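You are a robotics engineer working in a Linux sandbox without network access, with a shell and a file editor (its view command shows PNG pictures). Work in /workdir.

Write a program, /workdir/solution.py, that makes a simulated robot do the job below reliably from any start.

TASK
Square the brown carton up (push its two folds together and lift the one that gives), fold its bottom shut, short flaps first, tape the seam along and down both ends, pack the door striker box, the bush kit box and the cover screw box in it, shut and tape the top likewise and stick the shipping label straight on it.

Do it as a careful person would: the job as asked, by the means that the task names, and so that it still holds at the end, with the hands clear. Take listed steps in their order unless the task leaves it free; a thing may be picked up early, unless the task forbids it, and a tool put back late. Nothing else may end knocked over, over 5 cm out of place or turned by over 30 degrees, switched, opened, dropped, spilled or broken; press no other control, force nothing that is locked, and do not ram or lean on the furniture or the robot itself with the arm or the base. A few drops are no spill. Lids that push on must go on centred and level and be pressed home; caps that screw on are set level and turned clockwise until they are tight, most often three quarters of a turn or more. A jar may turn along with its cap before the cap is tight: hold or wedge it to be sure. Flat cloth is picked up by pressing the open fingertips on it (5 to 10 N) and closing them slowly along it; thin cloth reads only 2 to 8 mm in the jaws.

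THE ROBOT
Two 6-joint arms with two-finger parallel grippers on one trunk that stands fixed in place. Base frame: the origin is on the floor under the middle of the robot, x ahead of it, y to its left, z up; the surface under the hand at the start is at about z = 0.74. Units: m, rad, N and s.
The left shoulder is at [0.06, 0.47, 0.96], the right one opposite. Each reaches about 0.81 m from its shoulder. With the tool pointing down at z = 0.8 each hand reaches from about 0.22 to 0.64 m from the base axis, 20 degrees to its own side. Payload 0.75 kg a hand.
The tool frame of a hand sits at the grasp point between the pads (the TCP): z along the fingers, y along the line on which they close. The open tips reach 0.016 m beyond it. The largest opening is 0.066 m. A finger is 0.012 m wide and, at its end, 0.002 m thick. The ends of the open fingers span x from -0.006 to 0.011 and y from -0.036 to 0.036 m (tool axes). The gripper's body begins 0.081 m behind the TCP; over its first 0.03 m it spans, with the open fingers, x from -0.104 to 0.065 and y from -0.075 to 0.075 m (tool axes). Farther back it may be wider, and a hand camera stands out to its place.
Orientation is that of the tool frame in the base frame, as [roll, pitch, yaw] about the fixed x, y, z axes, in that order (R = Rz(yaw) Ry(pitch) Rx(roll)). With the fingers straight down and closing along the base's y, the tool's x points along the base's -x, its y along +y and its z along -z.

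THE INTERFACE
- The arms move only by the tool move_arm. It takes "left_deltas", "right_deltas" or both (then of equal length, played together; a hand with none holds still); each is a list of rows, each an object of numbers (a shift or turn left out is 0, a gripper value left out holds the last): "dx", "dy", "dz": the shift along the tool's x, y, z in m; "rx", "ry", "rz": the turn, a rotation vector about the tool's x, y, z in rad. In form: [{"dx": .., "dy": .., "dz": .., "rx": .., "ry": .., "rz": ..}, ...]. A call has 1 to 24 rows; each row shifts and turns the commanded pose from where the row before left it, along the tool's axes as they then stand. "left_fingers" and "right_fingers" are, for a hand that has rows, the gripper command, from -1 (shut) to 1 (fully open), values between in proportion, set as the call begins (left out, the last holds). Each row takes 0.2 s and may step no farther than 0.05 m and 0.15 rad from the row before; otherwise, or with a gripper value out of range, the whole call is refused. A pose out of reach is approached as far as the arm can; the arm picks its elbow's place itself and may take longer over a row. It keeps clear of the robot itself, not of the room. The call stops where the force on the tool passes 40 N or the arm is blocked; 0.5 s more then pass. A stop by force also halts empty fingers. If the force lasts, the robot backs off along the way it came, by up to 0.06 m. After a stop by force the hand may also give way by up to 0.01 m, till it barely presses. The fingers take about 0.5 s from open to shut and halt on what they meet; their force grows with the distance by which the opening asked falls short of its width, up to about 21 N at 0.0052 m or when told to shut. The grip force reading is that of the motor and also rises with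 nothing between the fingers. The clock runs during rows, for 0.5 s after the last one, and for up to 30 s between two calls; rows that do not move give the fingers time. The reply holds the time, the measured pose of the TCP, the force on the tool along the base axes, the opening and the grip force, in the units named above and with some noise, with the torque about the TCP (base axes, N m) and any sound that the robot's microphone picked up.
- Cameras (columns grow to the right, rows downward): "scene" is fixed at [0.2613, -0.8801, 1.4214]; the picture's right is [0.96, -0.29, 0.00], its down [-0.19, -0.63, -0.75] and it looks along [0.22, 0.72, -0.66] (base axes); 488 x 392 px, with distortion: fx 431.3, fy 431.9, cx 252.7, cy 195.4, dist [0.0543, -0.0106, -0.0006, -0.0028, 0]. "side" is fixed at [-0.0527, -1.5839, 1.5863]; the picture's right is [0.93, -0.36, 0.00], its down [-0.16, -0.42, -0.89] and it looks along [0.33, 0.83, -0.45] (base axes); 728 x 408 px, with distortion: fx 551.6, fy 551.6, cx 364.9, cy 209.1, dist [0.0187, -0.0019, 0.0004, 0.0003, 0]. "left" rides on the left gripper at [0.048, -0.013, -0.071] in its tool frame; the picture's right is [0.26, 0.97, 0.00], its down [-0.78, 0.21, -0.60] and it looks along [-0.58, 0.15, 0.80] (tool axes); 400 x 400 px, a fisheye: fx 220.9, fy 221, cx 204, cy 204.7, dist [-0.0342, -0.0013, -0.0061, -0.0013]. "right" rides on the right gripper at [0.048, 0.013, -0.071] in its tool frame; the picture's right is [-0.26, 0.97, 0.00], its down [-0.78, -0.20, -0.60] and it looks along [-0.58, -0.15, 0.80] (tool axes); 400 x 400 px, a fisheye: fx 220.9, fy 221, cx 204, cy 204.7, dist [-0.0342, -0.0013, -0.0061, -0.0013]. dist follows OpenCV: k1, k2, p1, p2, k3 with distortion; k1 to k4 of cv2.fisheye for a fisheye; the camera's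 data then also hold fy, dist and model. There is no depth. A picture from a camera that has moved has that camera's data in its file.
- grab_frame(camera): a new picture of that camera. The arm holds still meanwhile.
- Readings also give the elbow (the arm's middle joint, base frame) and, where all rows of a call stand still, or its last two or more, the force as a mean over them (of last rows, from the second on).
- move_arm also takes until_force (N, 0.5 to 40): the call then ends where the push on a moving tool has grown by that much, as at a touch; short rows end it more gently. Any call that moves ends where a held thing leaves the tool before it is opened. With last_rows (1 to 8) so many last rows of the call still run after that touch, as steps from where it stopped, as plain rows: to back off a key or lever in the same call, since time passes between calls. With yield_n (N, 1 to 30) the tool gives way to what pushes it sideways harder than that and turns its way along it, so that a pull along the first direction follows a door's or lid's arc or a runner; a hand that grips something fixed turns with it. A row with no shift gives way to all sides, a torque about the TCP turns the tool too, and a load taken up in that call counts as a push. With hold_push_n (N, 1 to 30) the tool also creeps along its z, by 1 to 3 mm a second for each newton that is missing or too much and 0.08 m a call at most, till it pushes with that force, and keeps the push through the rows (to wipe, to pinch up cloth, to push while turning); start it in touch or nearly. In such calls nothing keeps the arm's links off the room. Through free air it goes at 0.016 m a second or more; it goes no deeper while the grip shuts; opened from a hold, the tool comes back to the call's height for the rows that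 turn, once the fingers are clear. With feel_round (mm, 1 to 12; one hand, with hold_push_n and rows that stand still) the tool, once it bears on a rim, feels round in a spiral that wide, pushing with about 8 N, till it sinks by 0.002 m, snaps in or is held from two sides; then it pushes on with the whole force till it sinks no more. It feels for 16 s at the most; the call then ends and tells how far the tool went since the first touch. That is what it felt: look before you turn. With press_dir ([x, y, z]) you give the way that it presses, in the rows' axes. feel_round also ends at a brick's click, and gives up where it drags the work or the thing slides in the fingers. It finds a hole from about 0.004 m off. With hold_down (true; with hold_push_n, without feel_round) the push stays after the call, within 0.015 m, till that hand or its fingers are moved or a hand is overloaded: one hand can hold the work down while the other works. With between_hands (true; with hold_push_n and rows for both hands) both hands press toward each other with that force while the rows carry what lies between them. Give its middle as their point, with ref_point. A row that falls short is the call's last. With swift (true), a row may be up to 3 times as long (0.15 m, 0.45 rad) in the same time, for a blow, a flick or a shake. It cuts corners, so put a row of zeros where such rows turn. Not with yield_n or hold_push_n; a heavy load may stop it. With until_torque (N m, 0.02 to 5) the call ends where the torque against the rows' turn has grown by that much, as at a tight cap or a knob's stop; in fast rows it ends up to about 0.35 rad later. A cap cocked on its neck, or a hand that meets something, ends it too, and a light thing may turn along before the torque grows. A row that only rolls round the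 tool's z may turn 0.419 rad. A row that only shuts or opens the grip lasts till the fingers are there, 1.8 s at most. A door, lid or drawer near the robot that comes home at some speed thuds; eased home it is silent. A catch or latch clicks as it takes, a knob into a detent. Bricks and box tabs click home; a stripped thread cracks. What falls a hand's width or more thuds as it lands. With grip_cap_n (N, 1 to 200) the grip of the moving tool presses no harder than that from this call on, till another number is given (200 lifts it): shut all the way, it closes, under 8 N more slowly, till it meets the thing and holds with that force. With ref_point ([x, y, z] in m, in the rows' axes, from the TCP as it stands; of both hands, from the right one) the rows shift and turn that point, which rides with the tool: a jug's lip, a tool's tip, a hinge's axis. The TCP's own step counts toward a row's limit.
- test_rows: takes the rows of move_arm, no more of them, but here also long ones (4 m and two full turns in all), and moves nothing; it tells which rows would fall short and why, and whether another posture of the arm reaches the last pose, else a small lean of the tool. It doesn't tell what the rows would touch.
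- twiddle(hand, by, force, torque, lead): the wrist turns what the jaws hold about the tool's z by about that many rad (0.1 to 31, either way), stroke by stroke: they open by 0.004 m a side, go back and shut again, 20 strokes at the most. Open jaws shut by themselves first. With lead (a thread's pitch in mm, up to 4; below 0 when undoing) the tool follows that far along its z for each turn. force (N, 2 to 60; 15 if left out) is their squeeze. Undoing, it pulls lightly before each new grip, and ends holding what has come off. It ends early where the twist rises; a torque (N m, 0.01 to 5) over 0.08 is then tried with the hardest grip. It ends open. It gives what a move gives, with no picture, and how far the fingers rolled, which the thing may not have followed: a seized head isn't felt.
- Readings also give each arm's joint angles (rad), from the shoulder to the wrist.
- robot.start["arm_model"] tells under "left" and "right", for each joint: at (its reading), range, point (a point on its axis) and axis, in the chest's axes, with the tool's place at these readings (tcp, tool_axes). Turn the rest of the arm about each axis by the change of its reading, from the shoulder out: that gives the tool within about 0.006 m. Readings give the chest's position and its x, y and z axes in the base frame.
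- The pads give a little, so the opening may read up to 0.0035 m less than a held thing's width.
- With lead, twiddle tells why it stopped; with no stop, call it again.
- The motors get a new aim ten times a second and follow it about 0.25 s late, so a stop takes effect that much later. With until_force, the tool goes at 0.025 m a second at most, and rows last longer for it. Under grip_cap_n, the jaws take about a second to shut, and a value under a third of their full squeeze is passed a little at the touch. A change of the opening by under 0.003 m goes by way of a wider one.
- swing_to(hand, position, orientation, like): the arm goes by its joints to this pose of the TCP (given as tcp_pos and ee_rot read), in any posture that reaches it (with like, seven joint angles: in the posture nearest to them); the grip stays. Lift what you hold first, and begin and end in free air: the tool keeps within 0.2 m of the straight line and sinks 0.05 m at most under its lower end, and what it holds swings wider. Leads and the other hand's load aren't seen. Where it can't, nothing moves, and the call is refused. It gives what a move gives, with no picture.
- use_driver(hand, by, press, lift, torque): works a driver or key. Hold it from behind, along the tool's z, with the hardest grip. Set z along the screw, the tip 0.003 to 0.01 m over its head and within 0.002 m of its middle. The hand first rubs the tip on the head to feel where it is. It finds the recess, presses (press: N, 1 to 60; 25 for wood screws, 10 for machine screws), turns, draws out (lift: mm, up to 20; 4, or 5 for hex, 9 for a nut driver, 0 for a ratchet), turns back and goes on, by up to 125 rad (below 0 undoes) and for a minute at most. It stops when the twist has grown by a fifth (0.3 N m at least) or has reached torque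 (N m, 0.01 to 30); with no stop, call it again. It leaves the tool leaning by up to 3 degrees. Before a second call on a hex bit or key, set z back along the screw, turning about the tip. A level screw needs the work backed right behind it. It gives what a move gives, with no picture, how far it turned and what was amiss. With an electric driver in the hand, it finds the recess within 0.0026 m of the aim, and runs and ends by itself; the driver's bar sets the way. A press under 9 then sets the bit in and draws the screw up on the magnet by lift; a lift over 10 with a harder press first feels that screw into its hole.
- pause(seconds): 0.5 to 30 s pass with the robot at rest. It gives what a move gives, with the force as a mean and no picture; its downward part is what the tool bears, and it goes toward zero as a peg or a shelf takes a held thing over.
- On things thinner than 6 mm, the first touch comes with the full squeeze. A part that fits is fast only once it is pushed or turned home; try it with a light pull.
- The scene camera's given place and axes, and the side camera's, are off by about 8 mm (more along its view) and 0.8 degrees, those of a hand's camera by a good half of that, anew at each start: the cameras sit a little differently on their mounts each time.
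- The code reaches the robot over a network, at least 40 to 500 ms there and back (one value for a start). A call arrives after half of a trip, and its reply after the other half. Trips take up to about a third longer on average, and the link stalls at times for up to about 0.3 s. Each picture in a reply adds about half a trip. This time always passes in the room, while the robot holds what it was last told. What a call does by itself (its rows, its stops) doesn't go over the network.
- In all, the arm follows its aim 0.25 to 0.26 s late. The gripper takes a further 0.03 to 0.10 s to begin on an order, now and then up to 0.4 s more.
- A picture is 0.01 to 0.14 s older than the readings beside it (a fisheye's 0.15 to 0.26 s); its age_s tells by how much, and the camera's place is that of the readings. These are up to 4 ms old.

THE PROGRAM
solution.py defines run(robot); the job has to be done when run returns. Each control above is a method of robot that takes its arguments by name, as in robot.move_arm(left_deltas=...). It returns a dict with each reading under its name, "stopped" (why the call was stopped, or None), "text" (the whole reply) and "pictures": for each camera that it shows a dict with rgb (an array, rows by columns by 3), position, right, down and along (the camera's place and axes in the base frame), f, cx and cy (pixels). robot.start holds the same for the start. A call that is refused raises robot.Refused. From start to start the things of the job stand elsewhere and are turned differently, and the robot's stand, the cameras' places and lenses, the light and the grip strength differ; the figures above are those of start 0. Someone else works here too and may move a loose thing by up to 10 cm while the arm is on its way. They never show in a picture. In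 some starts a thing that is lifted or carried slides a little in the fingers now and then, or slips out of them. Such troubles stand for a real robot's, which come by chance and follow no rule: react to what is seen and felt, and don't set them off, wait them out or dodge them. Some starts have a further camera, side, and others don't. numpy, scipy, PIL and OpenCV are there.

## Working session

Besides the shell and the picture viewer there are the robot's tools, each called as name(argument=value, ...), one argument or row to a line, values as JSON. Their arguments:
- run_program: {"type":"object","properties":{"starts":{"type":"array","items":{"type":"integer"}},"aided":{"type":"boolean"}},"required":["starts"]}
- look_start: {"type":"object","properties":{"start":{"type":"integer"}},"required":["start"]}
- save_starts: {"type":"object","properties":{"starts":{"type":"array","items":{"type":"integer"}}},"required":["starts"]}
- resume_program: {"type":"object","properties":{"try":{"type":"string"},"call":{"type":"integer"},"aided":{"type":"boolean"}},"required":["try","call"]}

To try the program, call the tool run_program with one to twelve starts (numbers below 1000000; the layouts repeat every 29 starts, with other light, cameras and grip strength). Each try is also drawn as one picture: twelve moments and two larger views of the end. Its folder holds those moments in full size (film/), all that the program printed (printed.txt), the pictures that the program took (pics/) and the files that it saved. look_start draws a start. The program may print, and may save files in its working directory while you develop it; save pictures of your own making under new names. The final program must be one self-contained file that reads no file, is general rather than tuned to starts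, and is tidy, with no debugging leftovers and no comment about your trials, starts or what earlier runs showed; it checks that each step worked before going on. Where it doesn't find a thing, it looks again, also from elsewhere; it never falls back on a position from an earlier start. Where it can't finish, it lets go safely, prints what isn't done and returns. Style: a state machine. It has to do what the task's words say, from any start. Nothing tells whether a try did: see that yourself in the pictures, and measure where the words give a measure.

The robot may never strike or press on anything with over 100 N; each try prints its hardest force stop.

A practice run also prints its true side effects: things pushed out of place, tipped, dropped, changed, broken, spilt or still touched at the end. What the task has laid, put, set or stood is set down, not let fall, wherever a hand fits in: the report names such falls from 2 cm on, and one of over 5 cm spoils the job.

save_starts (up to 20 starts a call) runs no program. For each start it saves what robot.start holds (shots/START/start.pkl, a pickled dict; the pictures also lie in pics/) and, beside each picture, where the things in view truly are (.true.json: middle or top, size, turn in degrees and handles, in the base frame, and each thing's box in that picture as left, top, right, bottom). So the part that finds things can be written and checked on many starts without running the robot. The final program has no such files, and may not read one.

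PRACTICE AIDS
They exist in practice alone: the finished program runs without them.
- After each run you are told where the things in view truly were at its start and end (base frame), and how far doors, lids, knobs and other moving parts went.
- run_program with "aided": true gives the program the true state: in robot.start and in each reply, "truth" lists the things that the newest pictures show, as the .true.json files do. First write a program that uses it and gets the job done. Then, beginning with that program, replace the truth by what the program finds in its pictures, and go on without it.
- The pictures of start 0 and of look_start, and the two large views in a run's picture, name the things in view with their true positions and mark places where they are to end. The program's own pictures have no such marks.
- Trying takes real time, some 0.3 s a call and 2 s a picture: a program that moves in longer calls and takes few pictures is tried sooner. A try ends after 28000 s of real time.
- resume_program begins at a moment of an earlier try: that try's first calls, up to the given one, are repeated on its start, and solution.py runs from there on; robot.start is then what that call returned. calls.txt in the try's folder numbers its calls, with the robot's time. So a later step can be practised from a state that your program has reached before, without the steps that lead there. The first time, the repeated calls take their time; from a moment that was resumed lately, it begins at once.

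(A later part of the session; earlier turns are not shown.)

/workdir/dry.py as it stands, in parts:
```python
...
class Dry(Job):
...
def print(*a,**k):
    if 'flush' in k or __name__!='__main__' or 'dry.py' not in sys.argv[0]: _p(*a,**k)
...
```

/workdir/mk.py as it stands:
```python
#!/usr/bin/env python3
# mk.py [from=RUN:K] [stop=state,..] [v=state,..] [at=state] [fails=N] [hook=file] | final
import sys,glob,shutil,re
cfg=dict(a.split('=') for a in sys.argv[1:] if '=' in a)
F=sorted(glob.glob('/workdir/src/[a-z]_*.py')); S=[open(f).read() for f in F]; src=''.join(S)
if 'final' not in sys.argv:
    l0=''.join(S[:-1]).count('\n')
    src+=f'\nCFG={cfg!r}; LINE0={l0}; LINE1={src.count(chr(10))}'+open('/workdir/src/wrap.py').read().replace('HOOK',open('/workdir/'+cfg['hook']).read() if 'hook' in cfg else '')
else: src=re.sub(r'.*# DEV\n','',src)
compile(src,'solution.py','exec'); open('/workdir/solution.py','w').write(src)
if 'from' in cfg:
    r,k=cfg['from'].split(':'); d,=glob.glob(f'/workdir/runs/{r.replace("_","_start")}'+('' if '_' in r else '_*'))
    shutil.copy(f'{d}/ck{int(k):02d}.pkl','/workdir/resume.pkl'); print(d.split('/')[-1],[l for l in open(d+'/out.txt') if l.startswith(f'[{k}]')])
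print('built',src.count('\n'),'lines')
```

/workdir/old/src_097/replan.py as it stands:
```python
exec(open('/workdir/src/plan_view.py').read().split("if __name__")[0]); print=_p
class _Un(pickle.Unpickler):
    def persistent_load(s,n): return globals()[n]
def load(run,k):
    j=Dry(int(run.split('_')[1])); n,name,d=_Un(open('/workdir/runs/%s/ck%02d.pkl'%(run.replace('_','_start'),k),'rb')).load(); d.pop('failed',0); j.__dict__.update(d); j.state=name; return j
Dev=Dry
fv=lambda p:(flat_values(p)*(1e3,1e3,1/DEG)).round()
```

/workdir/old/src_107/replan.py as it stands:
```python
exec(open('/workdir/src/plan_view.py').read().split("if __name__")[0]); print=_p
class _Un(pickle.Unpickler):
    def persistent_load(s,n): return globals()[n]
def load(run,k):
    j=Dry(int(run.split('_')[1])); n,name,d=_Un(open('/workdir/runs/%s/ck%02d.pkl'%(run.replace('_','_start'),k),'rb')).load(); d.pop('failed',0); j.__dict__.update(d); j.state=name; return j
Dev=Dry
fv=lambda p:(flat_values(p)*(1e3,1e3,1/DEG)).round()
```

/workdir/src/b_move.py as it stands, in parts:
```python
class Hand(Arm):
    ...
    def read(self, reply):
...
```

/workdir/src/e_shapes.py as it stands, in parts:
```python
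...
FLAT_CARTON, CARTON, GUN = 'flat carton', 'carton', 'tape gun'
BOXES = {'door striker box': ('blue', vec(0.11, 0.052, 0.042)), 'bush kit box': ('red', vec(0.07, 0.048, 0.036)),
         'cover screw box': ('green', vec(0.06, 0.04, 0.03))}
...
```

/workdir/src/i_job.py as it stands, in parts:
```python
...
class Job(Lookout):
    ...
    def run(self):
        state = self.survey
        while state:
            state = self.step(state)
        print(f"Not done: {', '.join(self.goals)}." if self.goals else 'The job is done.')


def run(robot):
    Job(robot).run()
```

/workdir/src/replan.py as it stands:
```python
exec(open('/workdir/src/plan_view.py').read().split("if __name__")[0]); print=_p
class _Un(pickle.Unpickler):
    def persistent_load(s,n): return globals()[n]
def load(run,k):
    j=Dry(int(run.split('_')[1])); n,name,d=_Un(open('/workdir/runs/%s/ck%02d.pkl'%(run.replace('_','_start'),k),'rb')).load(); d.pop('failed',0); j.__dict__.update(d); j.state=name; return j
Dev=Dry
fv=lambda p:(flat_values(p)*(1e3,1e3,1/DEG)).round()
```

```bash
cd /workdir && export OMP_NUM_THREADS=1 OPENBLAS_NUM_THREADS=1 && python3 - <<'E' 2>&1 | grep -v "brink\|Not done"
exec(open('src/replan.py').read())
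os.environ['STOP']='square_up'; V=True
for n in (12,16,24,74):
    j=Dry(n); j.run(); print(n,[x for x in j.notes if 'hits' in x],*(fv(j.places[k]) for k in BOXES),fv(j.places[FLAT_CARTON]),fv(j.standing_place),fv(j.packing_place))
E
timeout 400 python3 dry.py 12 16 24 2>&1 | cut -c1-260; ./lint.py | head -3; ./mk.py fails=8 limit=3000
```

```text
12 [] [500. 160. -90.] [580. 280. 135.] [380. 240. -90.] [ 440. -220.  -90.] [375. -90.   0.] [338.   0.   8.]
16 ['make_room:l hits stand[ 0.34 -0.13  0.76]14'] [500. 280. -90.] [380. 340.   0.] [400. 240. -90.] [ 440. -205.  -90.] [375. -90.   0.] [346.   0.   8.]
24 [] [400. 240.   0.] [580. 220. 135.] [500. 140. -90.] [ 440. -175.  -90.] [375. -90.   0.] [342.   0.   8.]
74 [] [500. 280. -90.] [380. 340.   0.] [400. 240. -90.] [ 446. -223.  -91.] [375. -90.   0.] [346.   0.   8.]
12 OK park-lc, park-ld, park-lb, push-f-lr(10,0) t947 p95 cpu23
16 OK park-lc, park-ld, park-rb, park-lb, push-f-lr(72,54), push-f-lr(22,46), make_room:l hits stand t1002 p98 cpu25
24 OK park-ld, park-lc, park-lb, push-f-lr(49,0) t989 p95 cpu21
undefined set()
unused {'_', '__matmul__', '__call__', '__sub__', '__add__'}
unread attrs set()
built 2654 lines
```

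run_program(
  starts=[190,196,194,198,199,200,201,202,203,204,205,206],
  aided=true,
)

```text
start 190: the program ran to its end; ended at 1189 s after 736 calls; force stops 0; side effects: none; picture: runs/115_start190/film.png
truly, at the start (base frame, m): brown carton middle [0.47, -0.289, 0.742], turned 11.0 degrees; door striker box middle [0.398, 0.023, 0.761], turned -18.0 degrees; brown carton inside top [0.478, -0.333, 0.818], turned 11.0 degrees; bush kit box middle [0.578, -0.025, 0.758], turned 17.0 degrees; cover screw box middle [0.394, 0.195, 0.755], turned -87.0 degrees; shipping label middle [0.614, 0.155, 0.815], turned -62.0 degrees; brown carton left bottom flap middle [0.451, -0.379, 0.748], turned to 0.0 degrees (shut 90.0, open 0.0); brown carton left wall middle [0.436, -0.295, 0.748], turned to 2.0 degrees (shut 90.0, open 0.0); brown carton front bottom flap middle [0.487, -0.376, 0.742], turned to 0.0 degrees (shut 90.0, open 0.0); brown carton left top flap middle [0.42, -0.212, 0.748], turned to 0.0 degrees (shut 90.0, open 0.0); brown carton front top flap middle [0.454, -0.202, 0.742], turned to 0.0 degrees (shut 90.0, open 0.0); brown carton back bottom flap middle [0.634, -0.349, 0.751], turned to 0.0 degrees (shut 90.0, open 0.0); red tape gun middle [0.534, -0.566, 0.769], turned 10.0 degrees; label feeder middle [0.643, 0.171, 0.777], turned -62.0 degrees; brown carton back wall middle [0.618, -0.261, 0.751], turned to 178.0 degrees (shut 90.0, open 0.0); brown carton back top flap middle [0.601, -0.174, 0.751], turned to 0.0 degrees (shut 90.0, open 0.0)
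truly, at the end (base frame, m): brown carton middle [0.443, -0.043, 0.792], turned -63.0 degrees; door striker box middle [0.415, -0.133, 0.768], turned 27.0 degrees; brown carton inside top [0.375, -0.078, 0.748], turned -63.0 degrees; bush kit box middle [0.372, -0.007, 0.765], turned -153.0 degrees; cover screw box middle [0.404, -0.067, 0.758], turned -153.0 degrees; shipping label middle [0.411, -0.064, 0.845], turned -154.0 degrees; brown carton right top flap middle [0.408, -0.147, 0.839], turned to 90.0 degrees (shut 90.0, open 0.0); brown carton back top flap middle [0.343, -0.102, 0.843], turned to 89.8 degrees (shut 90.0, open 0.0); brown carton right wall middle [0.427, -0.18, 0.792], turned to 87.4 degrees (shut 90.0, open 0.0); brown carton back wall middle [0.309, -0.119, 0.792], turned to 92.6 degrees (shut 90.0, open 0.0); brown carton front top flap middle [0.409, -0.06, 0.843], turned to 90.3 degrees (shut 90.0, open 0.0)
truly, parts that move: brown carton left bottom flap turns from 90 (shut) to 0 (open) degrees: 0 at the start, 0 to 126.9 on the way, 89.7 at the end; brown carton left wall turns from 90 (shut) to 0 (open) degrees: 2 at the start, 2 to 129.2 on the way, 87.4 at the end; brown carton front bottom flap turns from 90 (shut) to 0 (open) degrees: 0 at the start, 0 to 90.3 on the way, 90 at the end; brown carton left top flap turns from 90 (shut) to 0 (open) degrees: 0 at the start, 0 to 122.7 on the way, 90 at the end; brown carton front top flap turns from 90 (shut) to 0 (open) degrees: 0 at the start, -1.3 to 90.3 on the way, 90.3 at the end; brown carton back bottom flap turns from 90 (shut) to 0 (open) degrees: 0 at the start, 0 to 90.3 on the way, 90 at the end; brown carton back wall turns from 90 (shut) to 0 (open) degrees: 178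 at the start, 50.8 to 178 on the way, 92.6 at the end; brown carton back top flap turns from 90 (shut) to 0 (open) degrees: 0 at the start, -1.7 to 90.3 on the way, 89.8 at the end

start 196: the program ran to its end; ended at 1110 s after 705 calls; force stops 0; side effects: none; picture: runs/115_start196/film.png
truly, at the start (base frame, m): brown carton middle [0.401, -0.192, 0.742], turned -104.0 degrees; door striker box middle [0.293, 0.035, 0.761], turned 87.0 degrees; brown carton inside top [0.357, -0.182, 0.818], turned -104.0 degrees; bush kit box middle [0.474, 0.089, 0.758], turned -78.0 degrees; cover screw box middle [0.378, 0.067, 0.755], turned -62.0 degrees; shipping label middle [0.552, 0.124, 0.815], turned -97.0 degrees; brown carton left bottom flap middle [0.327, -0.138, 0.748], turned to 0.0 degrees (shut 90.0, open 0.0); brown carton front bottom flap middle [0.314, -0.171, 0.742], turned to 0.0 degrees (shut 90.0, open 0.0); brown carton left wall middle [0.409, -0.158, 0.748], turned to 2.0 degrees (shut 90.0, open 0.0); brown carton back bottom flap middle [0.279, -0.317, 0.751], turned to 0.0 degrees (shut 90.0, open 0.0); label feeder middle [0.585, 0.12, 0.777], turned -97.0 degrees; brown carton back wall middle [0.365, -0.338, 0.751], turned to 178.0 degrees (shut 90.0, open 0.0); brown carton left top flap middle [0.492, -0.178, 0.748], turned to 0.0 degrees (shut 90.0, open 0.0); brown carton front top flap middle [0.487, -0.213, 0.742], turned to 0.0 degrees (shut 90.0, open 0.0); brown carton right bottom flap middle [0.275, -0.352, 0.744], turned to -0.0 degrees (shut 90.0, open 0.0); brown carton right wall middle [0.357, -0.372, 0.744], turned to 2.0 degrees (shut 90.0, open 0.0)
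truly, at the end (base frame, m): brown carton middle [0.439, -0.055, 0.792], turned -62.0 degrees; shipping label middle [0.552, 0.124, 0.815], turned -97.0 degrees
truly, parts that move: brown carton left bottom flap turns from 90 (shut) to 0 (open) degrees: 0 at the start, 0 to 125.8 on the way, 89.7 at the end; brown carton front bottom flap turns from 90 (shut) to 0 (open) degrees: 0 at the start, 0 to 90.3 on the way, 90 at the end; brown carton left wall turns from 90 (shut) to 0 (open) degrees: 2 at the start, 2 to 128.3 on the way, 88 at the end; brown carton back bottom flap turns from 90 (shut) to 0 (open) degrees: 0 at the start, -0.4 to 90.3 on the way, 90 at the end; brown carton back wall turns from 90 (shut) to 0 (open) degrees: 178 at the start, 51.7 to 178 on the way, 92 at the end; brown carton left top flap turns from 90 (shut) to 0 (open) degrees: 0 at the start, 0 to 124.4 on the way, 88.6 at the end; brown carton front top flap turns from 90 (shut) to 0 (open) degrees: 0 at the start, -0.1 to 90 on the way, 52.9 at the end; brown carton right bottom flap turns from 90 (shut) to 0 (open) degrees: -0 at the start, -0 to 127.6 on the way, 89.7 at the end

start 194: the program ran to its end; ended at 1030 s after 641 calls; force stops 0; side effects: none; picture: runs/115_start194/film.png
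truly, at the start (base frame, m): brown carton middle [0.51, -0.093, 0.742], turned -132.0 degrees; door striker box middle [0.347, 0.185, 0.761], turned 32.0 degrees; brown carton inside top [0.477, -0.063, 0.818], turned -132.0 degrees; bush kit box middle [0.477, 0.166, 0.758], turned -9.0 degrees; cover screw box middle [0.484, 0.303, 0.755], turned 127.0 degrees; shipping label middle [0.587, 0.221, 0.815], turned -112.0 degrees; brown carton back bottom flap middle [0.343, -0.144, 0.751], turned to 0.0 degrees (shut 90.0, open 0.0); brown carton right bottom flap middle [0.323, -0.173, 0.744], turned to -0.0 degrees (shut 90.0, open 0.0); brown carton front bottom flap middle [0.444, -0.033, 0.742], turned to 0.0 degrees (shut 90.0, open 0.0); brown carton back wall middle [0.409, -0.204, 0.751], turned to 178.0 degrees (shut 90.0, open 0.0); brown carton left bottom flap middle [0.471, -0.01, 0.748], turned to 0.0 degrees (shut 90.0, open 0.0); brown carton left wall middle [0.534, -0.067, 0.748], turned to 2.0 degrees (shut 90.0, open 0.0); brown carton back top flap middle [0.475, -0.263, 0.751], turned to 0.0 degrees (shut 90.0, open 0.0); label feeder middle [0.618, 0.209, 0.777], turned -112.0 degrees; brown carton front top flap middle [0.576, -0.152, 0.742], turned to 0.0 degrees (shut 90.0, open 0.0); brown carton left top flap middle [0.596, -0.124, 0.748], turned to 0.0 degrees (shut 90.0, open 0.0)
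truly, at the end (base frame, m): brown carton middle [0.426, -0.047, 0.792], turned -57.0 degrees; door striker box middle [0.403, -0.14, 0.768], turned 31.0 degrees; brown carton inside top [0.361, -0.089, 0.748], turned -57.0 degrees; bush kit box middle [0.349, -0.019, 0.765], turned 35.0 degrees; cover screw box middle [0.389, -0.073, 0.758], turned -147.0 degrees; shipping label middle [0.393, -0.066, 0.845], turned -149.0 degrees; brown carton right top flap middle [0.401, -0.151, 0.839], turned to 90.0 degrees (shut 90.0, open 0.0); brown carton back top flap middle [0.329, -0.11, 0.843], turned to 89.8 degrees (shut 90.0, open 0.0); brown carton back wall middle [0.297, -0.131, 0.792], turned to 90.3 degrees (shut 90.0, open 0.0); brown carton right wall middle [0.422, -0.183, 0.792], turned to 89.7 degrees (shut 90.0, open 0.0); red tape gun middle [0.486, -0.413, 0.769], turned 11.0 degrees; brown carton front top flap middle [0.394, -0.068, 0.843], turned to 90.3 degrees (shut 90.0, open 0.0)
truly, parts that move: brown carton back bottom flap turns from 90 (shut) to 0 (open) degrees: 0 at the start, 0 to 90.3 on the way, 90 at the end; brown carton right bottom flap turns from 90 (shut) to 0 (open) degrees: -0 at the start, -0.1 to 127.4 on the way, 89.7 at the end; brown carton front bottom flap turns from 90 (shut) to 0 (open) degrees: 0 at the start, 0 to 90.3 on the way, 90 at the end; brown carton back wall turns from 90 (shut) to 0 (open) degrees: 178 at the start, 51.2 to 178 on the way, 90.3 at the end; brown carton left bottom flap turns from 90 (shut) to 0 (open) degrees: 0 at the start, 0 to 126.1 on the way, 89.7 at the end; brown carton left wall turns from 90 (shut) to 0 (open) degrees: 2 at the start, 2 to 128.8 on the way, 89.7 at the end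; brown carton back top flap turns from 90 (shut) to 0 (open) degrees: 0 at the start, -0.6 to 90.3 on the way, 89.8 at the end; brown carton front top flap turns from 90 (shut) to 0 (open) degrees: 0 at the start, -0.4 to 90.3 on the way, 90.3 at the end

start 198: the program ran to its end; ended at 1414 s after 846 calls; force stops 0; side effects: none; picture: runs/115_start198/film.png
truly, at the start (base frame, m): door striker box middle [0.355, 0.095, 0.761], turned 76.0 degrees; brown carton inside top [0.445, -0.175, 0.818], turned -90.0 degrees; bush kit box middle [0.458, 0.003, 0.758], turned -174.0 degrees; cover screw box middle [0.453, 0.1, 0.755], turned -3.0 degrees; shipping label middle [0.638, 0.08, 0.815], turned -90.0 degrees; brown carton back bottom flap middle [0.401, -0.325, 0.751], turned to 0.0 degrees (shut 90.0, open 0.0); brown carton front bottom flap middle [0.401, -0.175, 0.742], turned to 0.0 degrees (shut 90.0, open 0.0); brown carton left bottom flap middle [0.405, -0.14, 0.748], turned to 0.0 degrees (shut 90.0, open 0.0); brown carton right bottom flap middle [0.405, -0.36, 0.744], turned to -0.0 degrees (shut 90.0, open 0.0); brown carton back wall middle [0.49, -0.325, 0.751], turned to 178.0 degrees (shut 90.0, open 0.0); brown carton left wall middle [0.49, -0.14, 0.748], turned to 2.0 degrees (shut 90.0, open 0.0); brown carton right wall middle [0.49, -0.36, 0.744], turned to 2.0 degrees (shut 90.0, open 0.0); brown carton back top flap middle [0.579, -0.325, 0.751], turned to 0.0 degrees (shut 90.0, open 0.0); brown carton front top flap middle [0.579, -0.175, 0.742], turned to 0.0 degrees (shut 90.0, open 0.0); brown carton left top flap middle [0.575, -0.14, 0.748], turned to 0.0 degrees (shut 90.0, open 0.0);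 brown carton right top flap middle [0.575, -0.36, 0.744], turned to -0.0 degrees (shut 90.0, open 0.0)
truly, at the end (base frame, m): brown carton middle [0.304, -0.123, 0.792], turned 121.0 degrees; door striker box middle [0.328, -0.029, 0.768], turned 30.0 degrees; brown carton inside top [0.37, -0.084, 0.748], turned 121.0 degrees; bush kit box middle [0.376, -0.149, 0.765], turned 32.0 degrees; cover screw box middle [0.343, -0.094, 0.758], turned 31.0 degrees; shipping label middle [0.4, -0.06, 0.845], turned -151.0 degrees; brown carton left top flap middle [0.405, -0.145, 0.839], turned to 89.7 degrees (shut 90.0, open 0.0); brown carton front top flap middle [0.337, -0.104, 0.843], turned to 89.6 degrees (shut 90.0, open 0.0); brown carton left wall middle [0.426, -0.177, 0.792], turned to 87.5 degrees (shut 90.0, open 0.0); brown carton back top flap middle [0.4, -0.059, 0.843], turned to 90.0 degrees (shut 90.0, open 0.0)
truly, parts that move: brown carton back bottom flap turns from 90 (shut) to 0 (open) degrees: 0 at the start, 0 to 90.3 on the way, 90 at the end; brown carton front bottom flap turns from 90 (shut) to 0 (open) degrees: 0 at the start, 0 to 90.2 on the way, 90 at the end; brown carton left bottom flap turns from 90 (shut) to 0 (open) degrees: 0 at the start, 0 to 127.2 on the way, 89.7 at the end; brown carton right bottom flap turns from 90 (shut) to 0 (open) degrees: -0 at the start, -0 to 127.3 on the way, 89.7 at the end; brown carton back wall turns from 90 (shut) to 0 (open) degrees: 178 at the start, 50.5 to 178 on the way, 92.5 at the end; brown carton left wall turns from 90 (shut) to 0 (open) degrees: 2 at the start, 2 to 129.5 on the way, 87.5 at the end; brown carton right wall turns from 90 (shut) to 0 (open) degrees: 2 at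 the start, 2 to 129.5 on the way, 87.5 at the end; brown carton back top flap turns from 90 (shut) to 0 (open) degrees: 0 at the start, -1.1 to 90 on the way, 90 at the end

start 199: the program ran to its end; ended at 1218 s after 662 calls; force stops 0; side effects: bush kit box was let fall 2 cm into its place; picture: runs/115_start199/film.png
truly, at the start (base frame, m): brown carton middle [0.428, -0.164, 0.742], turned -103.0 degrees; door striker box middle [0.328, 0.068, 0.761], turned -147.0 degrees; brown carton inside top [0.385, -0.154, 0.818], turned -103.0 degrees; bush kit box middle [0.397, 0.194, 0.758], turned 42.0 degrees; cover screw box middle [0.505, 0.289, 0.755], turned 134.0 degrees; shipping label middle [0.505, 0.102, 0.815], turned -105.0 degrees; brown carton back bottom flap middle [0.308, -0.29, 0.751], turned to 0.0 degrees (shut 90.0, open 0.0); brown carton front bottom flap middle [0.342, -0.144, 0.742], turned to 0.0 degrees (shut 90.0, open 0.0); brown carton back wall middle [0.395, -0.31, 0.751], turned to 178.0 degrees (shut 90.0, open 0.0); brown carton left bottom flap middle [0.353, -0.111, 0.748], turned to 0.0 degrees (shut 90.0, open 0.0); brown carton left wall middle [0.436, -0.13, 0.748], turned to 2.0 degrees (shut 90.0, open 0.0); brown carton right bottom flap middle [0.304, -0.325, 0.744], turned to -0.0 degrees (shut 90.0, open 0.0); brown carton right wall middle [0.387, -0.344, 0.744], turned to 2.0 degrees (shut 90.0, open 0.0); label feeder middle [0.536, 0.093, 0.777], turned -105.0 degrees; brown carton back top flap middle [0.481, -0.33, 0.751], turned to 0.0 degrees (shut 90.0, open 0.0); brown carton front top flap middle [0.515, -0.184, 0.742], turned to 0.0 degrees (shut 90.0, open 0.0)
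truly, at the end (base frame, m): brown carton middle [0.429, -0.04, 0.792], turned -56.0 degrees; door striker box middle [0.411, -0.131, 0.768], turned -145.0 degrees; brown carton inside top [0.366, -0.082, 0.748], turned -56.0 degrees; bush kit box middle [0.357, -0.015, 0.765], turned 34.0 degrees; cover screw box middle [0.39, -0.065, 0.758], turned 34.0 degrees; shipping label middle [0.398, -0.061, 0.845], turned -148.0 degrees; brown carton right top flap middle [0.407, -0.147, 0.839], turned to 90.0 degrees (shut 90.0, open 0.0); brown carton back top flap middle [0.337, -0.109, 0.843], turned to 89.8 degrees (shut 90.0, open 0.0); brown carton back wall middle [0.305, -0.131, 0.792], turned to 92.4 degrees (shut 90.0, open 0.0); brown carton right wall middle [0.43, -0.178, 0.792], turned to 87.6 degrees (shut 90.0, open 0.0); brown carton front top flap middle [0.398, -0.061, 0.843], turned to 90.3 degrees (shut 90.0, open 0.0); red tape gun middle [0.485, -0.519, 0.769], turned 10.0 degrees
truly, parts that move: brown carton back bottom flap turns from 90 (shut) to 0 (open) degrees: 0 at the start, 0 to 90.3 on the way, 90 at the end; brown carton front bottom flap turns from 90 (shut) to 0 (open) degrees: 0 at the start, 0 to 90.3 on the way, 90 at the end; brown carton back wall turns from 90 (shut) to 0 (open) degrees: 178 at the start, 50.5 to 178 on the way, 92.4 at the end; brown carton left bottom flap turns from 90 (shut) to 0 (open) degrees: 0 at the start, 0 to 126.7 on the way, 89.7 at the end; brown carton left wall turns from 90 (shut) to 0 (open) degrees: 2 at the start, 2 to 129.5 on the way, 87.6 at the end; brown carton right bottom flap turns from 90 (shut) to 0 (open) degrees: -0 at the start, -0 to 127.4 on the way, 89.7 at the end; brown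 carton right wall turns from 90 (shut) to 0 (open) degrees: 2 at the start, 2 to 129.5 on the way, 87.6 at the end; brown carton back top flap turns from 90 (shut) to 0 (open) degrees: 0 at the start, -0.6 to 90.3 on the way, 89.8 at the end

start 200: the program ran to its end; ended at 1074 s after 679 calls; force stops 0; side effects: bush kit box was let fall 2 cm into its place; picture: runs/115_start200/film.png
truly, at the start (base frame, m): brown carton middle [0.438, -0.112, 0.742], turned -95.0 degrees; door striker box middle [0.311, 0.192, 0.761], turned -82.0 degrees; brown carton inside top [0.394, -0.108, 0.818], turned -95.0 degrees; bush kit box middle [0.511, 0.098, 0.758], turned -88.0 degrees; cover screw box middle [0.437, 0.116, 0.755], turned 19.0 degrees; shipping label middle [0.588, 0.13, 0.815], turned -90.0 degrees; brown carton back bottom flap middle [0.337, -0.253, 0.751], turned to 0.0 degrees (shut 90.0, open 0.0); brown carton back wall middle [0.426, -0.261, 0.751], turned to 178.0 degrees (shut 90.0, open 0.0); brown carton front bottom flap middle [0.35, -0.104, 0.742], turned to 0.0 degrees (shut 90.0, open 0.0); brown carton left bottom flap middle [0.357, -0.069, 0.748], turned to 0.0 degrees (shut 90.0, open 0.0); brown carton left wall middle [0.441, -0.077, 0.748], turned to 2.0 degrees (shut 90.0, open 0.0); brown carton right bottom flap middle [0.338, -0.289, 0.744], turned to -0.0 degrees (shut 90.0, open 0.0); brown carton right wall middle [0.422, -0.296, 0.744], turned to 2.0 degrees (shut 90.0, open 0.0); brown carton back top flap middle [0.514, -0.269, 0.751], turned to 0.0 degrees (shut 90.0, open 0.0); brown carton front top flap middle [0.527, -0.119, 0.742], turned to 0.0 degrees (shut 90.0, open 0.0);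 brown carton left top flap middle [0.526, -0.084, 0.748], turned to 0.0 degrees (shut 90.0, open 0.0)
truly, at the end (base frame, m): brown carton middle [0.446, -0.048, 0.792], turned -61.0 degrees; door striker box middle [0.417, -0.138, 0.768], turned 30.0 degrees; brown carton inside top [0.378, -0.086, 0.748], turned -61.0 degrees; bush kit box middle [0.373, -0.017, 0.765], turned -151.0 degrees; cover screw box middle [0.408, -0.073, 0.758], turned 30.0 degrees; shipping label middle [0.412, -0.067, 0.845], turned -153.0 degrees; brown carton right top flap middle [0.415, -0.153, 0.839], turned to 90.0 degrees (shut 90.0, open 0.0); brown carton back top flap middle [0.347, -0.109, 0.843], turned to 89.8 degrees (shut 90.0, open 0.0); brown carton back wall middle [0.314, -0.128, 0.792], turned to 92.2 degrees (shut 90.0, open 0.0); brown carton right wall middle [0.434, -0.186, 0.792], turned to 87.8 degrees (shut 90.0, open 0.0); red tape gun middle [0.484, -0.519, 0.769], turned 10.0 degrees; brown carton front top flap middle [0.412, -0.067, 0.843], turned to 90.3 degrees (shut 90.0, open 0.0)
truly, parts that move: brown carton back bottom flap turns from 90 (shut) to 0 (open) degrees: 0 at the start, -0.1 to 90.3 on the way, 90 at the end; brown carton back wall turns from 90 (shut) to 0 (open) degrees: 178 at the start, 51.1 to 178 on the way, 92.2 at the end; brown carton front bottom flap turns from 90 (shut) to 0 (open) degrees: 0 at the start, -0.6 to 90.3 on the way, 90 at the end; brown carton left bottom flap turns from 90 (shut) to 0 (open) degrees: 0 at the start, 0 to 126.4 on the way, 89.7 at the end; brown carton left wall turns from 90 (shut) to 0 (open) degrees: 2 at the start, 2 to 128.9 on the way, 87.8 at the end; brown carton right bottom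 flap turns from 90 (shut) to 0 (open) degrees: -0 at the start, -0 to 127.2 on the way, 89.7 at the end; brown carton right wall turns from 90 (shut) to 0 (open) degrees: 2 at the start, 2 to 128.9 on the way, 87.8 at the end; brown carton back top flap turns from 90 (shut) to 0 (open) degrees: 0 at the start, -0.6 to 90.3 on the way, 89.8 at the end

start 201: the program ran to its end; ended at 1292 s after 758 calls; force stops 0; side effects: none; picture: runs/115_start201/film.png
truly, at the start (base frame, m): brown carton middle [0.449, -0.287, 0.742], turned -114.0 degrees; door striker box middle [0.333, -0.015, 0.761], turned -105.0 degrees; brown carton inside top [0.408, -0.269, 0.818], turned -114.0 degrees; bush kit box middle [0.61, -0.121, 0.758], turned 70.0 degrees; cover screw box middle [0.531, 0.181, 0.755], turned 19.0 degrees; shipping label middle [0.504, 0.021, 0.815], turned -73.0 degrees; label feeder middle [0.536, 0.031, 0.777], turned -73.0 degrees; brown carton front bottom flap middle [0.367, -0.251, 0.742], turned to 0.0 degrees (shut 90.0, open 0.0); brown carton left bottom flap middle [0.385, -0.221, 0.748], turned to 0.0 degrees (shut 90.0, open 0.0); brown carton back bottom flap middle [0.306, -0.388, 0.751], turned to 0.0 degrees (shut 90.0, open 0.0); brown carton left wall middle [0.463, -0.255, 0.748], turned to 2.0 degrees (shut 90.0, open 0.0); brown carton right bottom flap middle [0.295, -0.421, 0.744], turned to -0.0 degrees (shut 90.0, open 0.0); brown carton back wall middle [0.387, -0.424, 0.751], turned to 178.0 degrees (shut 90.0, open 0.0); brown carton right wall middle [0.373, -0.456, 0.744], turned to 2.0 degrees (shut 90.0, open 0.0); brown carton left top flap middle [0.54, -0.29, 0.748], turned to 0.0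 degrees (shut 90.0, open 0.0); brown carton front top flap middle [0.53, -0.324, 0.742], turned to 0.0 degrees (shut 90.0, open 0.0)
truly, at the end (base frame, m): brown carton middle [0.466, -0.129, 0.792], turned -58.0 degrees; door striker box middle [0.444, -0.224, 0.768], turned 32.0 degrees; brown carton inside top [0.401, -0.169, 0.748], turned -58.0 degrees; bush kit box middle [0.389, -0.102, 0.765], turned -149.0 degrees; cover screw box middle [0.428, -0.155, 0.758], turned 31.0 degrees; shipping label middle [0.435, -0.15, 0.845], turned -150.0 degrees; brown carton back top flap middle [0.371, -0.194, 0.843], turned to 89.7 degrees (shut 90.0, open 0.0); brown carton right top flap middle [0.44, -0.235, 0.839], turned to 90.0 degrees (shut 90.0, open 0.0); brown carton back wall middle [0.338, -0.215, 0.792], turned to 92.1 degrees (shut 90.0, open 0.0); brown carton right wall middle [0.461, -0.267, 0.792], turned to 87.9 degrees (shut 90.0, open 0.0); brown carton front top flap middle [0.433, -0.149, 0.843], turned to 90.3 degrees (shut 90.0, open 0.0); brown carton left top flap middle [0.364, -0.109, 0.839], turned to 90.0 degrees (shut 90.0, open 0.0); brown carton back bottom flap middle [0.371, -0.194, 0.742], turned to 90.0 degrees (shut 90.0, open 0.0); brown carton right bottom flap middle [0.44, -0.235, 0.745], turned to 89.7 degrees (shut 90.0, open 0.0)
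truly, parts that move: brown carton front bottom flap turns from 90 (shut) to 0 (open) degrees: 0 at the start, -1 to 90.3 on the way, 90 at the end; brown carton left bottom flap turns from 90 (shut) to 0 (open) degrees: 0 at the start, 0 to 126.7 on the way, 89.7 at the end; brown carton back bottom flap turns from 90 (shut) to 0 (open) degrees: 0 at the start, -0.8 to 90.3 on the way, 90 at the end; brown carton left wall turns from 90 (shut) to 0 (open) degrees: 2 at the start, 2 to 129 on the way, 87.9 at the end; brown carton right bottom flap turns from 90 (shut) to 0 (open) degrees: -0 at the start, -0 to 127.1 on the way, 89.7 at the end; brown carton back wall turns from 90 (shut) to 0 (open) degrees: 178 at the start, 51 to 178 on the way, 92.1 at the end; brown carton right wall turns from 90 (shut) to 0 (open) degrees: 2 at the start, 2 to 129 on the way, 87.9 at the end; brown carton left top flap turns from 90 (shut) to 0 (open) degrees: 0 at the start, 0 to 124 on the way, 90 at the end

start 202: the program ran to its end; ended at 1157 s after 674 calls; force stops 0; side effects: none; picture: runs/115_start202/film.png
truly, at the start (base frame, m): door striker box middle [0.307, 0.131, 0.761], turned 86.0 degrees; brown carton inside top [0.372, -0.084, 0.818], turned -97.0 degrees; bush kit box middle [0.53, 0.106, 0.758], turned -165.0 degrees; cover screw box middle [0.39, 0.162, 0.755], turned -47.0 degrees; shipping label middle [0.574, 0.247, 0.815], turned -62.0 degrees; brown carton left bottom flap middle [0.337, -0.043, 0.748], turned to 0.0 degrees (shut 90.0, open 0.0); brown carton front bottom flap middle [0.329, -0.078, 0.742], turned to 0.0 degrees (shut 90.0, open 0.0); brown carton left wall middle [0.421, -0.054, 0.748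], turned to 2.0 degrees (shut 90.0, open 0.0); brown carton back bottom flap middle [0.309, -0.226, 0.751], turned to 0.0 degrees (shut 90.0, open 0.0); brown carton back wall middle [0.397, -0.238, 0.751], turned to 178.0 degrees (shut 90.0, open 0.0); brown carton left top flap middle [0.505, -0.065, 0.748], turned to 0.0 degrees (shut 90.0, open 0.0); brown carton front top flap middle [0.505, -0.101, 0.742], turned to 0.0 degrees (shut 90.0, open 0.0); brown carton right bottom flap middle [0.309, -0.262, 0.744], turned to -0.0 degrees (shut 90.0, open 0.0); brown carton right wall middle [0.393, -0.273, 0.744], turned to 2.0 degrees (shut 90.0, open 0.0); brown carton back top flap middle [0.485, -0.249, 0.751], turned to 0.0 degrees (shut 90.0, open 0.0); brown carton right top flap middle [0.477, -0.284, 0.744], turned to -0.0 degrees (shut 90.0, open 0.0)
truly, at the end (base frame, m): brown carton middle [0.436, -0.045, 0.792], turned -56.0 degrees; door striker box middle [0.415, -0.138, 0.768], turned 33.0 degrees; brown carton inside top [0.372, -0.088, 0.748], turned -56.0 degrees; bush kit box middle [0.36, -0.019, 0.765], turned -146.0 degrees; cover screw box middle [0.398, -0.074, 0.758], turned -145.0 degrees; shipping label middle [0.406, -0.065, 0.845], turned -148.0 degrees
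truly, parts that move: brown carton left bottom flap turns from 90 (shut) to 0 (open) degrees: 0 at the start, 0 to 127.2 on the way, 89.7 at the end; brown carton front bottom flap turns from 90 (shut) to 0 (open) degrees: 0 at the start, 0 to 90.3 on the way, 90 at the end; brown carton left wall turns from 90 (shut) to 0 (open) degrees: 2 at the start, 2 to 129 on the way, 88.9 at the end; brown carton back bottom flap turns from 90 (shut) to 0 (open) degrees: 0 at the start, -0.4 to 90.3 on the way, 90 at the end; brown carton back wall turns from 90 (shut) to 0 (open) degrees: 178 at the start, 51 to 178 on the way, 91.1 at the end; brown carton left top flap turns from 90 (shut) to 0 (open) degrees: 0 at the start, 0 to 125 on the way, 90 at the end; brown carton front top flap turns from 90 (shut) to 0 (open) degrees: 0 at the start, -0.5 to 90.3 on the way, 90.3 at the end; brown carton right bottom flap turns from 90 (shut) to 0 (open) degrees: -0 at the start, -0 to 127 on the way, 89.7 at the end

start 203: the program ran to its end; ended at 1198 s after 653 calls; force stops 0; side effects: none; picture: runs/115_start203/film.png
truly, at the start (base frame, m): brown carton middle [0.421, -0.169, 0.742], turned -71.0 degrees; door striker box middle [0.302, 0.037, 0.761], turned -89.0 degrees; brown carton inside top [0.379, -0.183, 0.818], turned -71.0 degrees; bush kit box middle [0.442, 0.157, 0.758], turned 55.0 degrees; cover screw box middle [0.448, 0.008, 0.755], turned 100.0 degrees; shipping label middle [0.594, -0.036, 0.815], turned -75.0 degrees; brown carton back wall middle [0.471, -0.31, 0.751], turned to 178.0 degrees (shut 90.0, open 0.0); brown carton back bottom flap middle [0.387, -0.34, 0.751], turned to 0.0 degrees (shut 90.0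, open 0.0); brown carton right bottom flap middle [0.402, -0.371, 0.744], turned to -0.0 degrees (shut 90.0, open 0.0); brown carton right wall middle [0.482, -0.343, 0.744], turned to 2.0 degrees (shut 90.0, open 0.0); brown carton back top flap middle [0.554, -0.28, 0.751], turned to 0.0 degrees (shut 90.0, open 0.0); brown carton front bottom flap middle [0.337, -0.198, 0.742], turned to 0.0 degrees (shut 90.0, open 0.0); brown carton right top flap middle [0.562, -0.315, 0.744], turned to -0.0 degrees (shut 90.0, open 0.0); brown carton left bottom flap middle [0.329, -0.164, 0.748], turned to 0.0 degrees (shut 90.0, open 0.0); brown carton left wall middle [0.409, -0.135, 0.748], turned to 2.0 degrees (shut 90.0, open 0.0); brown carton front top flap middle [0.504, -0.139, 0.742], turned to 0.0 degrees (shut 90.0, open 0.0)
truly, at the end (base frame, m): brown carton middle [0.433, -0.049, 0.792], turned -58.0 degrees; door striker box middle [0.41, -0.142, 0.768], turned 32.0 degrees; brown carton inside top [0.367, -0.09, 0.748], turned -58.0 degrees; bush kit box middle [0.358, -0.021, 0.765], turned 33.0 degrees; cover screw box middle [0.396, -0.075, 0.758], turned -147.0 degrees; shipping label middle [0.401, -0.068, 0.845], turned -150.0 degrees; brown carton right top flap middle [0.406, -0.155, 0.839], turned to 90.0 degrees (shut 90.0, open 0.0); brown carton back top flap middle [0.337, -0.114, 0.843], turned to 89.8 degrees (shut 90.0, open 0.0); brown carton back wall middle [0.305, -0.134, 0.792], turned to 92.2 degrees (shut 90.0, open 0.0); brown carton right wall middle [0.427, -0.187, 0.792], turned to 87.8 degrees (shut 90.0, open 0.0); brown carton front top flap middle [0.4, -0.069, 0.843], turned to 90.3 degrees (shut 90.0, open 0.0)
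truly, parts that move: brown carton back wall turns from 90 (shut) to 0 (open) degrees: 178 at the start, 51.2 to 178 on the way, 92.2 at the end; brown carton back bottom flap turns from 90 (shut) to 0 (open) degrees: 0 at the start, -0.4 to 90.3 on the way, 90 at the end; brown carton right bottom flap turns from 90 (shut) to 0 (open) degrees: -0 at the start, -0 to 127.2 on the way, 89.7 at the end; brown carton right wall turns from 90 (shut) to 0 (open) degrees: 2 at the start, 2 to 128.8 on the way, 87.8 at the end; brown carton back top flap turns from 90 (shut) to 0 (open) degrees: 0 at the start, -0.5 to 90.3 on the way, 89.8 at the end; brown carton front bottom flap turns from 90 (shut) to 0 (open) degrees: 0 at the start, -0.5 to 90.3 on the way, 90 at the end; brown carton right top flap turns from 90 (shut) to 0 (open) degrees: -0 at the start, -0 to 128 on the way, 90 at the end; brown carton left bottom flap turns from 90 (shut) to 0 (open) degrees: 0 at the start, 0 to 125.5 on the way, 89.7 at the end

start 204: the program ran to its end; ended at 1237 s after 704 calls; force stops 0; side effects: none; picture: runs/115_start204/film.png
truly, at the start (base frame, m): brown carton middle [0.477, -0.159, 0.742], turned -74.0 degrees; door striker box middle [0.307, 0.004, 0.761], turned 104.0 degrees; brown carton inside top [0.434, -0.171, 0.818], turned -74.0 degrees; bush kit box middle [0.451, 0.019, 0.758], turned -63.0 degrees; cover screw box middle [0.493, 0.157, 0.755], turned -55.0 degrees; shipping label middle [0.63, 0.077, 0.815], turned -60.0 degrees; brown carton left bottom flap middle [0.386, -0.148, 0.748], turned to 0.0 degrees (shut 90.0, open 0.0); brown carton front bottom flap middle [0.391, -0.183, 0.742], turned to 0.0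 degrees (shut 90.0, open 0.0); brown carton left wall middle [0.467, -0.125, 0.748], turned to 2.0 degrees (shut 90.0, open 0.0); brown carton back bottom flap middle [0.432, -0.327, 0.751], turned to 0.0 degrees (shut 90.0, open 0.0); brown carton back wall middle [0.517, -0.303, 0.751], turned to 178.0 degrees (shut 90.0, open 0.0); brown carton right bottom flap middle [0.445, -0.36, 0.744], turned to -0.0 degrees (shut 90.0, open 0.0); brown carton left top flap middle [0.549, -0.102, 0.748], turned to 0.0 degrees (shut 90.0, open 0.0); brown carton front top flap middle [0.562, -0.135, 0.742], turned to 0.0 degrees (shut 90.0, open 0.0); brown carton right wall middle [0.527, -0.337, 0.744], turned to 2.0 degrees (shut 90.0, open 0.0); brown carton back top flap middle [0.603, -0.279, 0.751], turned to 0.0 degrees (shut 90.0, open 0.0)
truly, at the end (base frame, m): brown carton middle [0.447, -0.039, 0.792], turned -64.0 degrees; door striker box middle [0.412, -0.128, 0.768], turned -157.0 degrees; shipping label middle [0.412, -0.055, 0.845], turned -156.0 degrees; brown carton right top flap middle [0.411, -0.14, 0.839], turned to 90.0 degrees (shut 90.0, open 0.0); brown carton back top flap middle [0.345, -0.092, 0.843], turned to 89.8 degrees (shut 90.0, open 0.0); brown carton right wall middle [0.429, -0.174, 0.792], turned to 89.1 degrees (shut 90.0, open 0.0); brown carton back wall middle [0.311, -0.109, 0.792], turned to 90.9 degrees (shut 90.0, open 0.0)
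truly, parts that move: brown carton left bottom flap turns from 90 (shut) to 0 (open) degrees: 0 at the start, 0 to 126.9 on the way, 89.7 at the end; brown carton front bottom flap turns from 90 (shut) to 0 (open) degrees: 0 at the start, 0 to 90.3 on the way, 90 at the end; brown carton left wall turns from 90 (shut) to 0 (open) degrees: 2 at the start, 2 to 129.7 on the way, 89.1 at the end; brown carton back bottom flap turns from 90 (shut) to 0 (open) degrees: 0 at the start, 0 to 90.3 on the way, 90 at the end; brown carton back wall turns from 90 (shut) to 0 (open) degrees: 178 at the start, 50.3 to 178 on the way, 90.9 at the end; brown carton right bottom flap turns from 90 (shut) to 0 (open) degrees: -0 at the start, -0 to 127.2 on the way, 89.7 at the end; brown carton left top flap turns from 90 (shut) to 0 (open) degrees: 0 at the start, 0 to 125.4 on the way, 90 at the end; brown carton front top flap turns from 90 (shut) to 0 (open) degrees: 0 at the start, -0.1 to 90.3 on the way, 90.3 at the end

start 205: the program ran to its end; ended at 1065 s after 675 calls; force stops 0; side effects: none; picture: runs/115_start205/film.png
truly, at the start (base frame, m): brown carton middle [0.352, -0.196, 0.742], turned -97.0 degrees; door striker box middle [0.319, 0.141, 0.761], turned 40.0 degrees; brown carton inside top [0.307, -0.191, 0.818], turned -97.0 degrees; bush kit box middle [0.297, 0.02, 0.758], turned 54.0 degrees; cover screw box middle [0.431, 0.047, 0.755], turned -76.0 degrees; shipping label middle [0.579, 0.089, 0.815], turned -100.0 degrees; brown carton back wall middle [0.333, -0.345, 0.751], turned to 178.0 degrees (shut 90.0, open 0.0); brown carton back top flap middle [0.421, -0.356, 0.751], turned to 0.0 degrees (shut 90.0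, open 0.0); brown carton right wall middle [0.328, -0.38, 0.744], turned to 2.0 degrees (shut 90.0, open 0.0); brown carton back bottom flap middle [0.244, -0.334, 0.751], turned to 0.0 degrees (shut 90.0, open 0.0); brown carton right top flap middle [0.412, -0.391, 0.744], turned to -0.0 degrees (shut 90.0, open 0.0); brown carton front top flap middle [0.44, -0.208, 0.742], turned to 0.0 degrees (shut 90.0, open 0.0); brown carton left wall middle [0.356, -0.161, 0.748], turned to 2.0 degrees (shut 90.0, open 0.0); brown carton right bottom flap middle [0.244, -0.369, 0.744], turned to -0.0 degrees (shut 90.0, open 0.0); brown carton left top flap middle [0.44, -0.172, 0.748], turned to 0.0 degrees (shut 90.0, open 0.0); brown carton front bottom flap middle [0.264, -0.185, 0.742], turned to 0.0 degrees (shut 90.0, open 0.0)
truly, at the end (base frame, m): brown carton middle [0.434, -0.04, 0.792], turned -58.0 degrees; door striker box middle [0.416, -0.134, 0.768], turned -148.0 degrees; brown carton inside top [0.369, -0.081, 0.748], turned -58.0 degrees; bush kit box middle [0.363, -0.011, 0.765], turned -148.0 degrees; cover screw box middle [0.407, -0.066, 0.758], turned -147.0 degrees; shipping label middle [0.401, -0.06, 0.845], turned -150.0 degrees; brown carton right top flap middle [0.409, -0.146, 0.839], turned to 90.0 degrees (shut 90.0, open 0.0); brown carton back top flap middle [0.339, -0.106, 0.843], turned to 89.8 degrees (shut 90.0, open 0.0); brown carton back wall middle [0.307, -0.127, 0.792], turned to 91.9 degrees (shut 90.0, open 0.0); brown carton right wall middle [0.43, -0.178, 0.792], turned to 88.1 degrees (shut 90.0, open 0.0); red tape gun middle [0.433, -0.567, 0.769], turned 10.0 degrees; brown carton front top flap middle [0.402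, -0.061, 0.843], turned to 90.3 degrees (shut 90.0, open 0.0)
truly, parts that move: brown carton back wall turns from 90 (shut) to 0 (open) degrees: 178 at the start, 51.1 to 178 on the way, 91.9 at the end; brown carton back top flap turns from 90 (shut) to 0 (open) degrees: 0 at the start, -0.8 to 90.2 on the way, 89.8 at the end; brown carton right wall turns from 90 (shut) to 0 (open) degrees: 2 at the start, 2 to 128.9 on the way, 88.1 at the end; brown carton back bottom flap turns from 90 (shut) to 0 (open) degrees: 0 at the start, -1.3 to 90.3 on the way, 90 at the end; brown carton right top flap turns from 90 (shut) to 0 (open) degrees: -0 at the start, -0 to 127.7 on the way, 90 at the end; brown carton front top flap turns from 90 (shut) to 0 (open) degrees: 0 at the start, -0.6 to 90.3 on the way, 90.3 at the end; brown carton left wall turns from 90 (shut) to 0 (open) degrees: 2 at the start, 2 to 128.9 on the way, 88.1 at the end; brown carton right bottom flap turns from 90 (shut) to 0 (open) degrees: -0 at the start, -0 to 126.9 on the way, 89.7 at the end

start 206: the program ran to its end; ended at 1145 s after 710 calls; force stops 0; side effects: none; picture: runs/115_start206/film.png
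truly, at the start (base frame, m): brown carton middle [0.35, -0.185, 0.742], turned -99.0 degrees; door striker box middle [0.355, 0.272, 0.761], turned 19.0 degrees; brown carton inside top [0.306, -0.177, 0.818], turned -99.0 degrees; bush kit box middle [0.442, 0.128, 0.758], turned -56.0 degrees; cover screw box middle [0.325, 0.024, 0.755], turned -62.0 degrees; shipping label middle [0.552, 0.192, 0.815], turned -113.0 degrees; brown carton left wall middle [0.356, -0.15, 0.748], turned to 2.0 degrees (shut 90.0, open 0.0); brown carton left bottom flap middle [0.272, -0.136, 0.748], turned to 0.0 degrees (shut 90.0, open 0.0); brown carton front bottom flap middle [0.262, -0.17, 0.742], turned to 0.0 degrees (shut 90.0, open 0.0); brown carton left top flap middle [0.44, -0.164, 0.748], turned to 0.0 degrees (shut 90.0, open 0.0); brown carton front top flap middle [0.438, -0.199, 0.742], turned to 0.0 degrees (shut 90.0, open 0.0); brown carton back wall middle [0.326, -0.333, 0.751], turned to 178.0 degrees (shut 90.0, open 0.0); brown carton back bottom flap middle [0.238, -0.318, 0.751], turned to 0.0 degrees (shut 90.0, open 0.0); label feeder middle [0.582, 0.179, 0.777], turned -113.0 degrees; brown carton back top flap middle [0.413, -0.347, 0.751], turned to 0.0 degrees (shut 90.0, open 0.0); brown carton right wall middle [0.32, -0.367, 0.744], turned to 2.0 degrees (shut 90.0, open 0.0)
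truly, at the end (base frame, m): brown carton middle [0.433, -0.043, 0.792], turned -56.0 degrees; brown carton inside top [0.37, -0.086, 0.748], turned -56.0 degrees; bush kit box middle [0.36, -0.019, 0.765], turned 35.0 degrees; cover screw box middle [0.397, -0.071, 0.758], turned -146.0 degrees; shipping label middle [0.403, -0.062, 0.845], turned -146.0 degrees
truly, parts that move: brown carton left wall turns from 90 (shut) to 0 (open) degrees: 2 at the start, 2 to 129.3 on the way, 87.5 at the end; brown carton left bottom flap turns from 90 (shut) to 0 (open) degrees: 0 at the start, 0 to 126.9 on the way, 89.7 at the end; brown carton front bottom flap turns from 90 (shut) to 0 (open) degrees: 0 at the start, 0 to 90.3 on the way, 90 at the end; brown carton left top flap turns from 90 (shut) to 0 (open) degrees: 0 at the start, 0 to 125 on the way, 90 at the end; brown carton front top flap turns from 90 (shut) to 0 (open) degrees: 0 at the start, -0.2 to 90.3 on the way, 90.3 at the end; brown carton back wall turns from 90 (shut) to 0 (open) degrees: 178 at the start, 50.7 to 178 on the way, 92.5 at the end; brown carton back bottom flap turns from 90 (shut) to 0 (open) degrees: 0 at the start, 0 to 90.3 on the way, 90 at the end; brown carton back top flap turns from 90 (shut) to 0 (open) degrees: 0 at the start, -0.4 to 90.3 on the way, 89.8 at the end
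```

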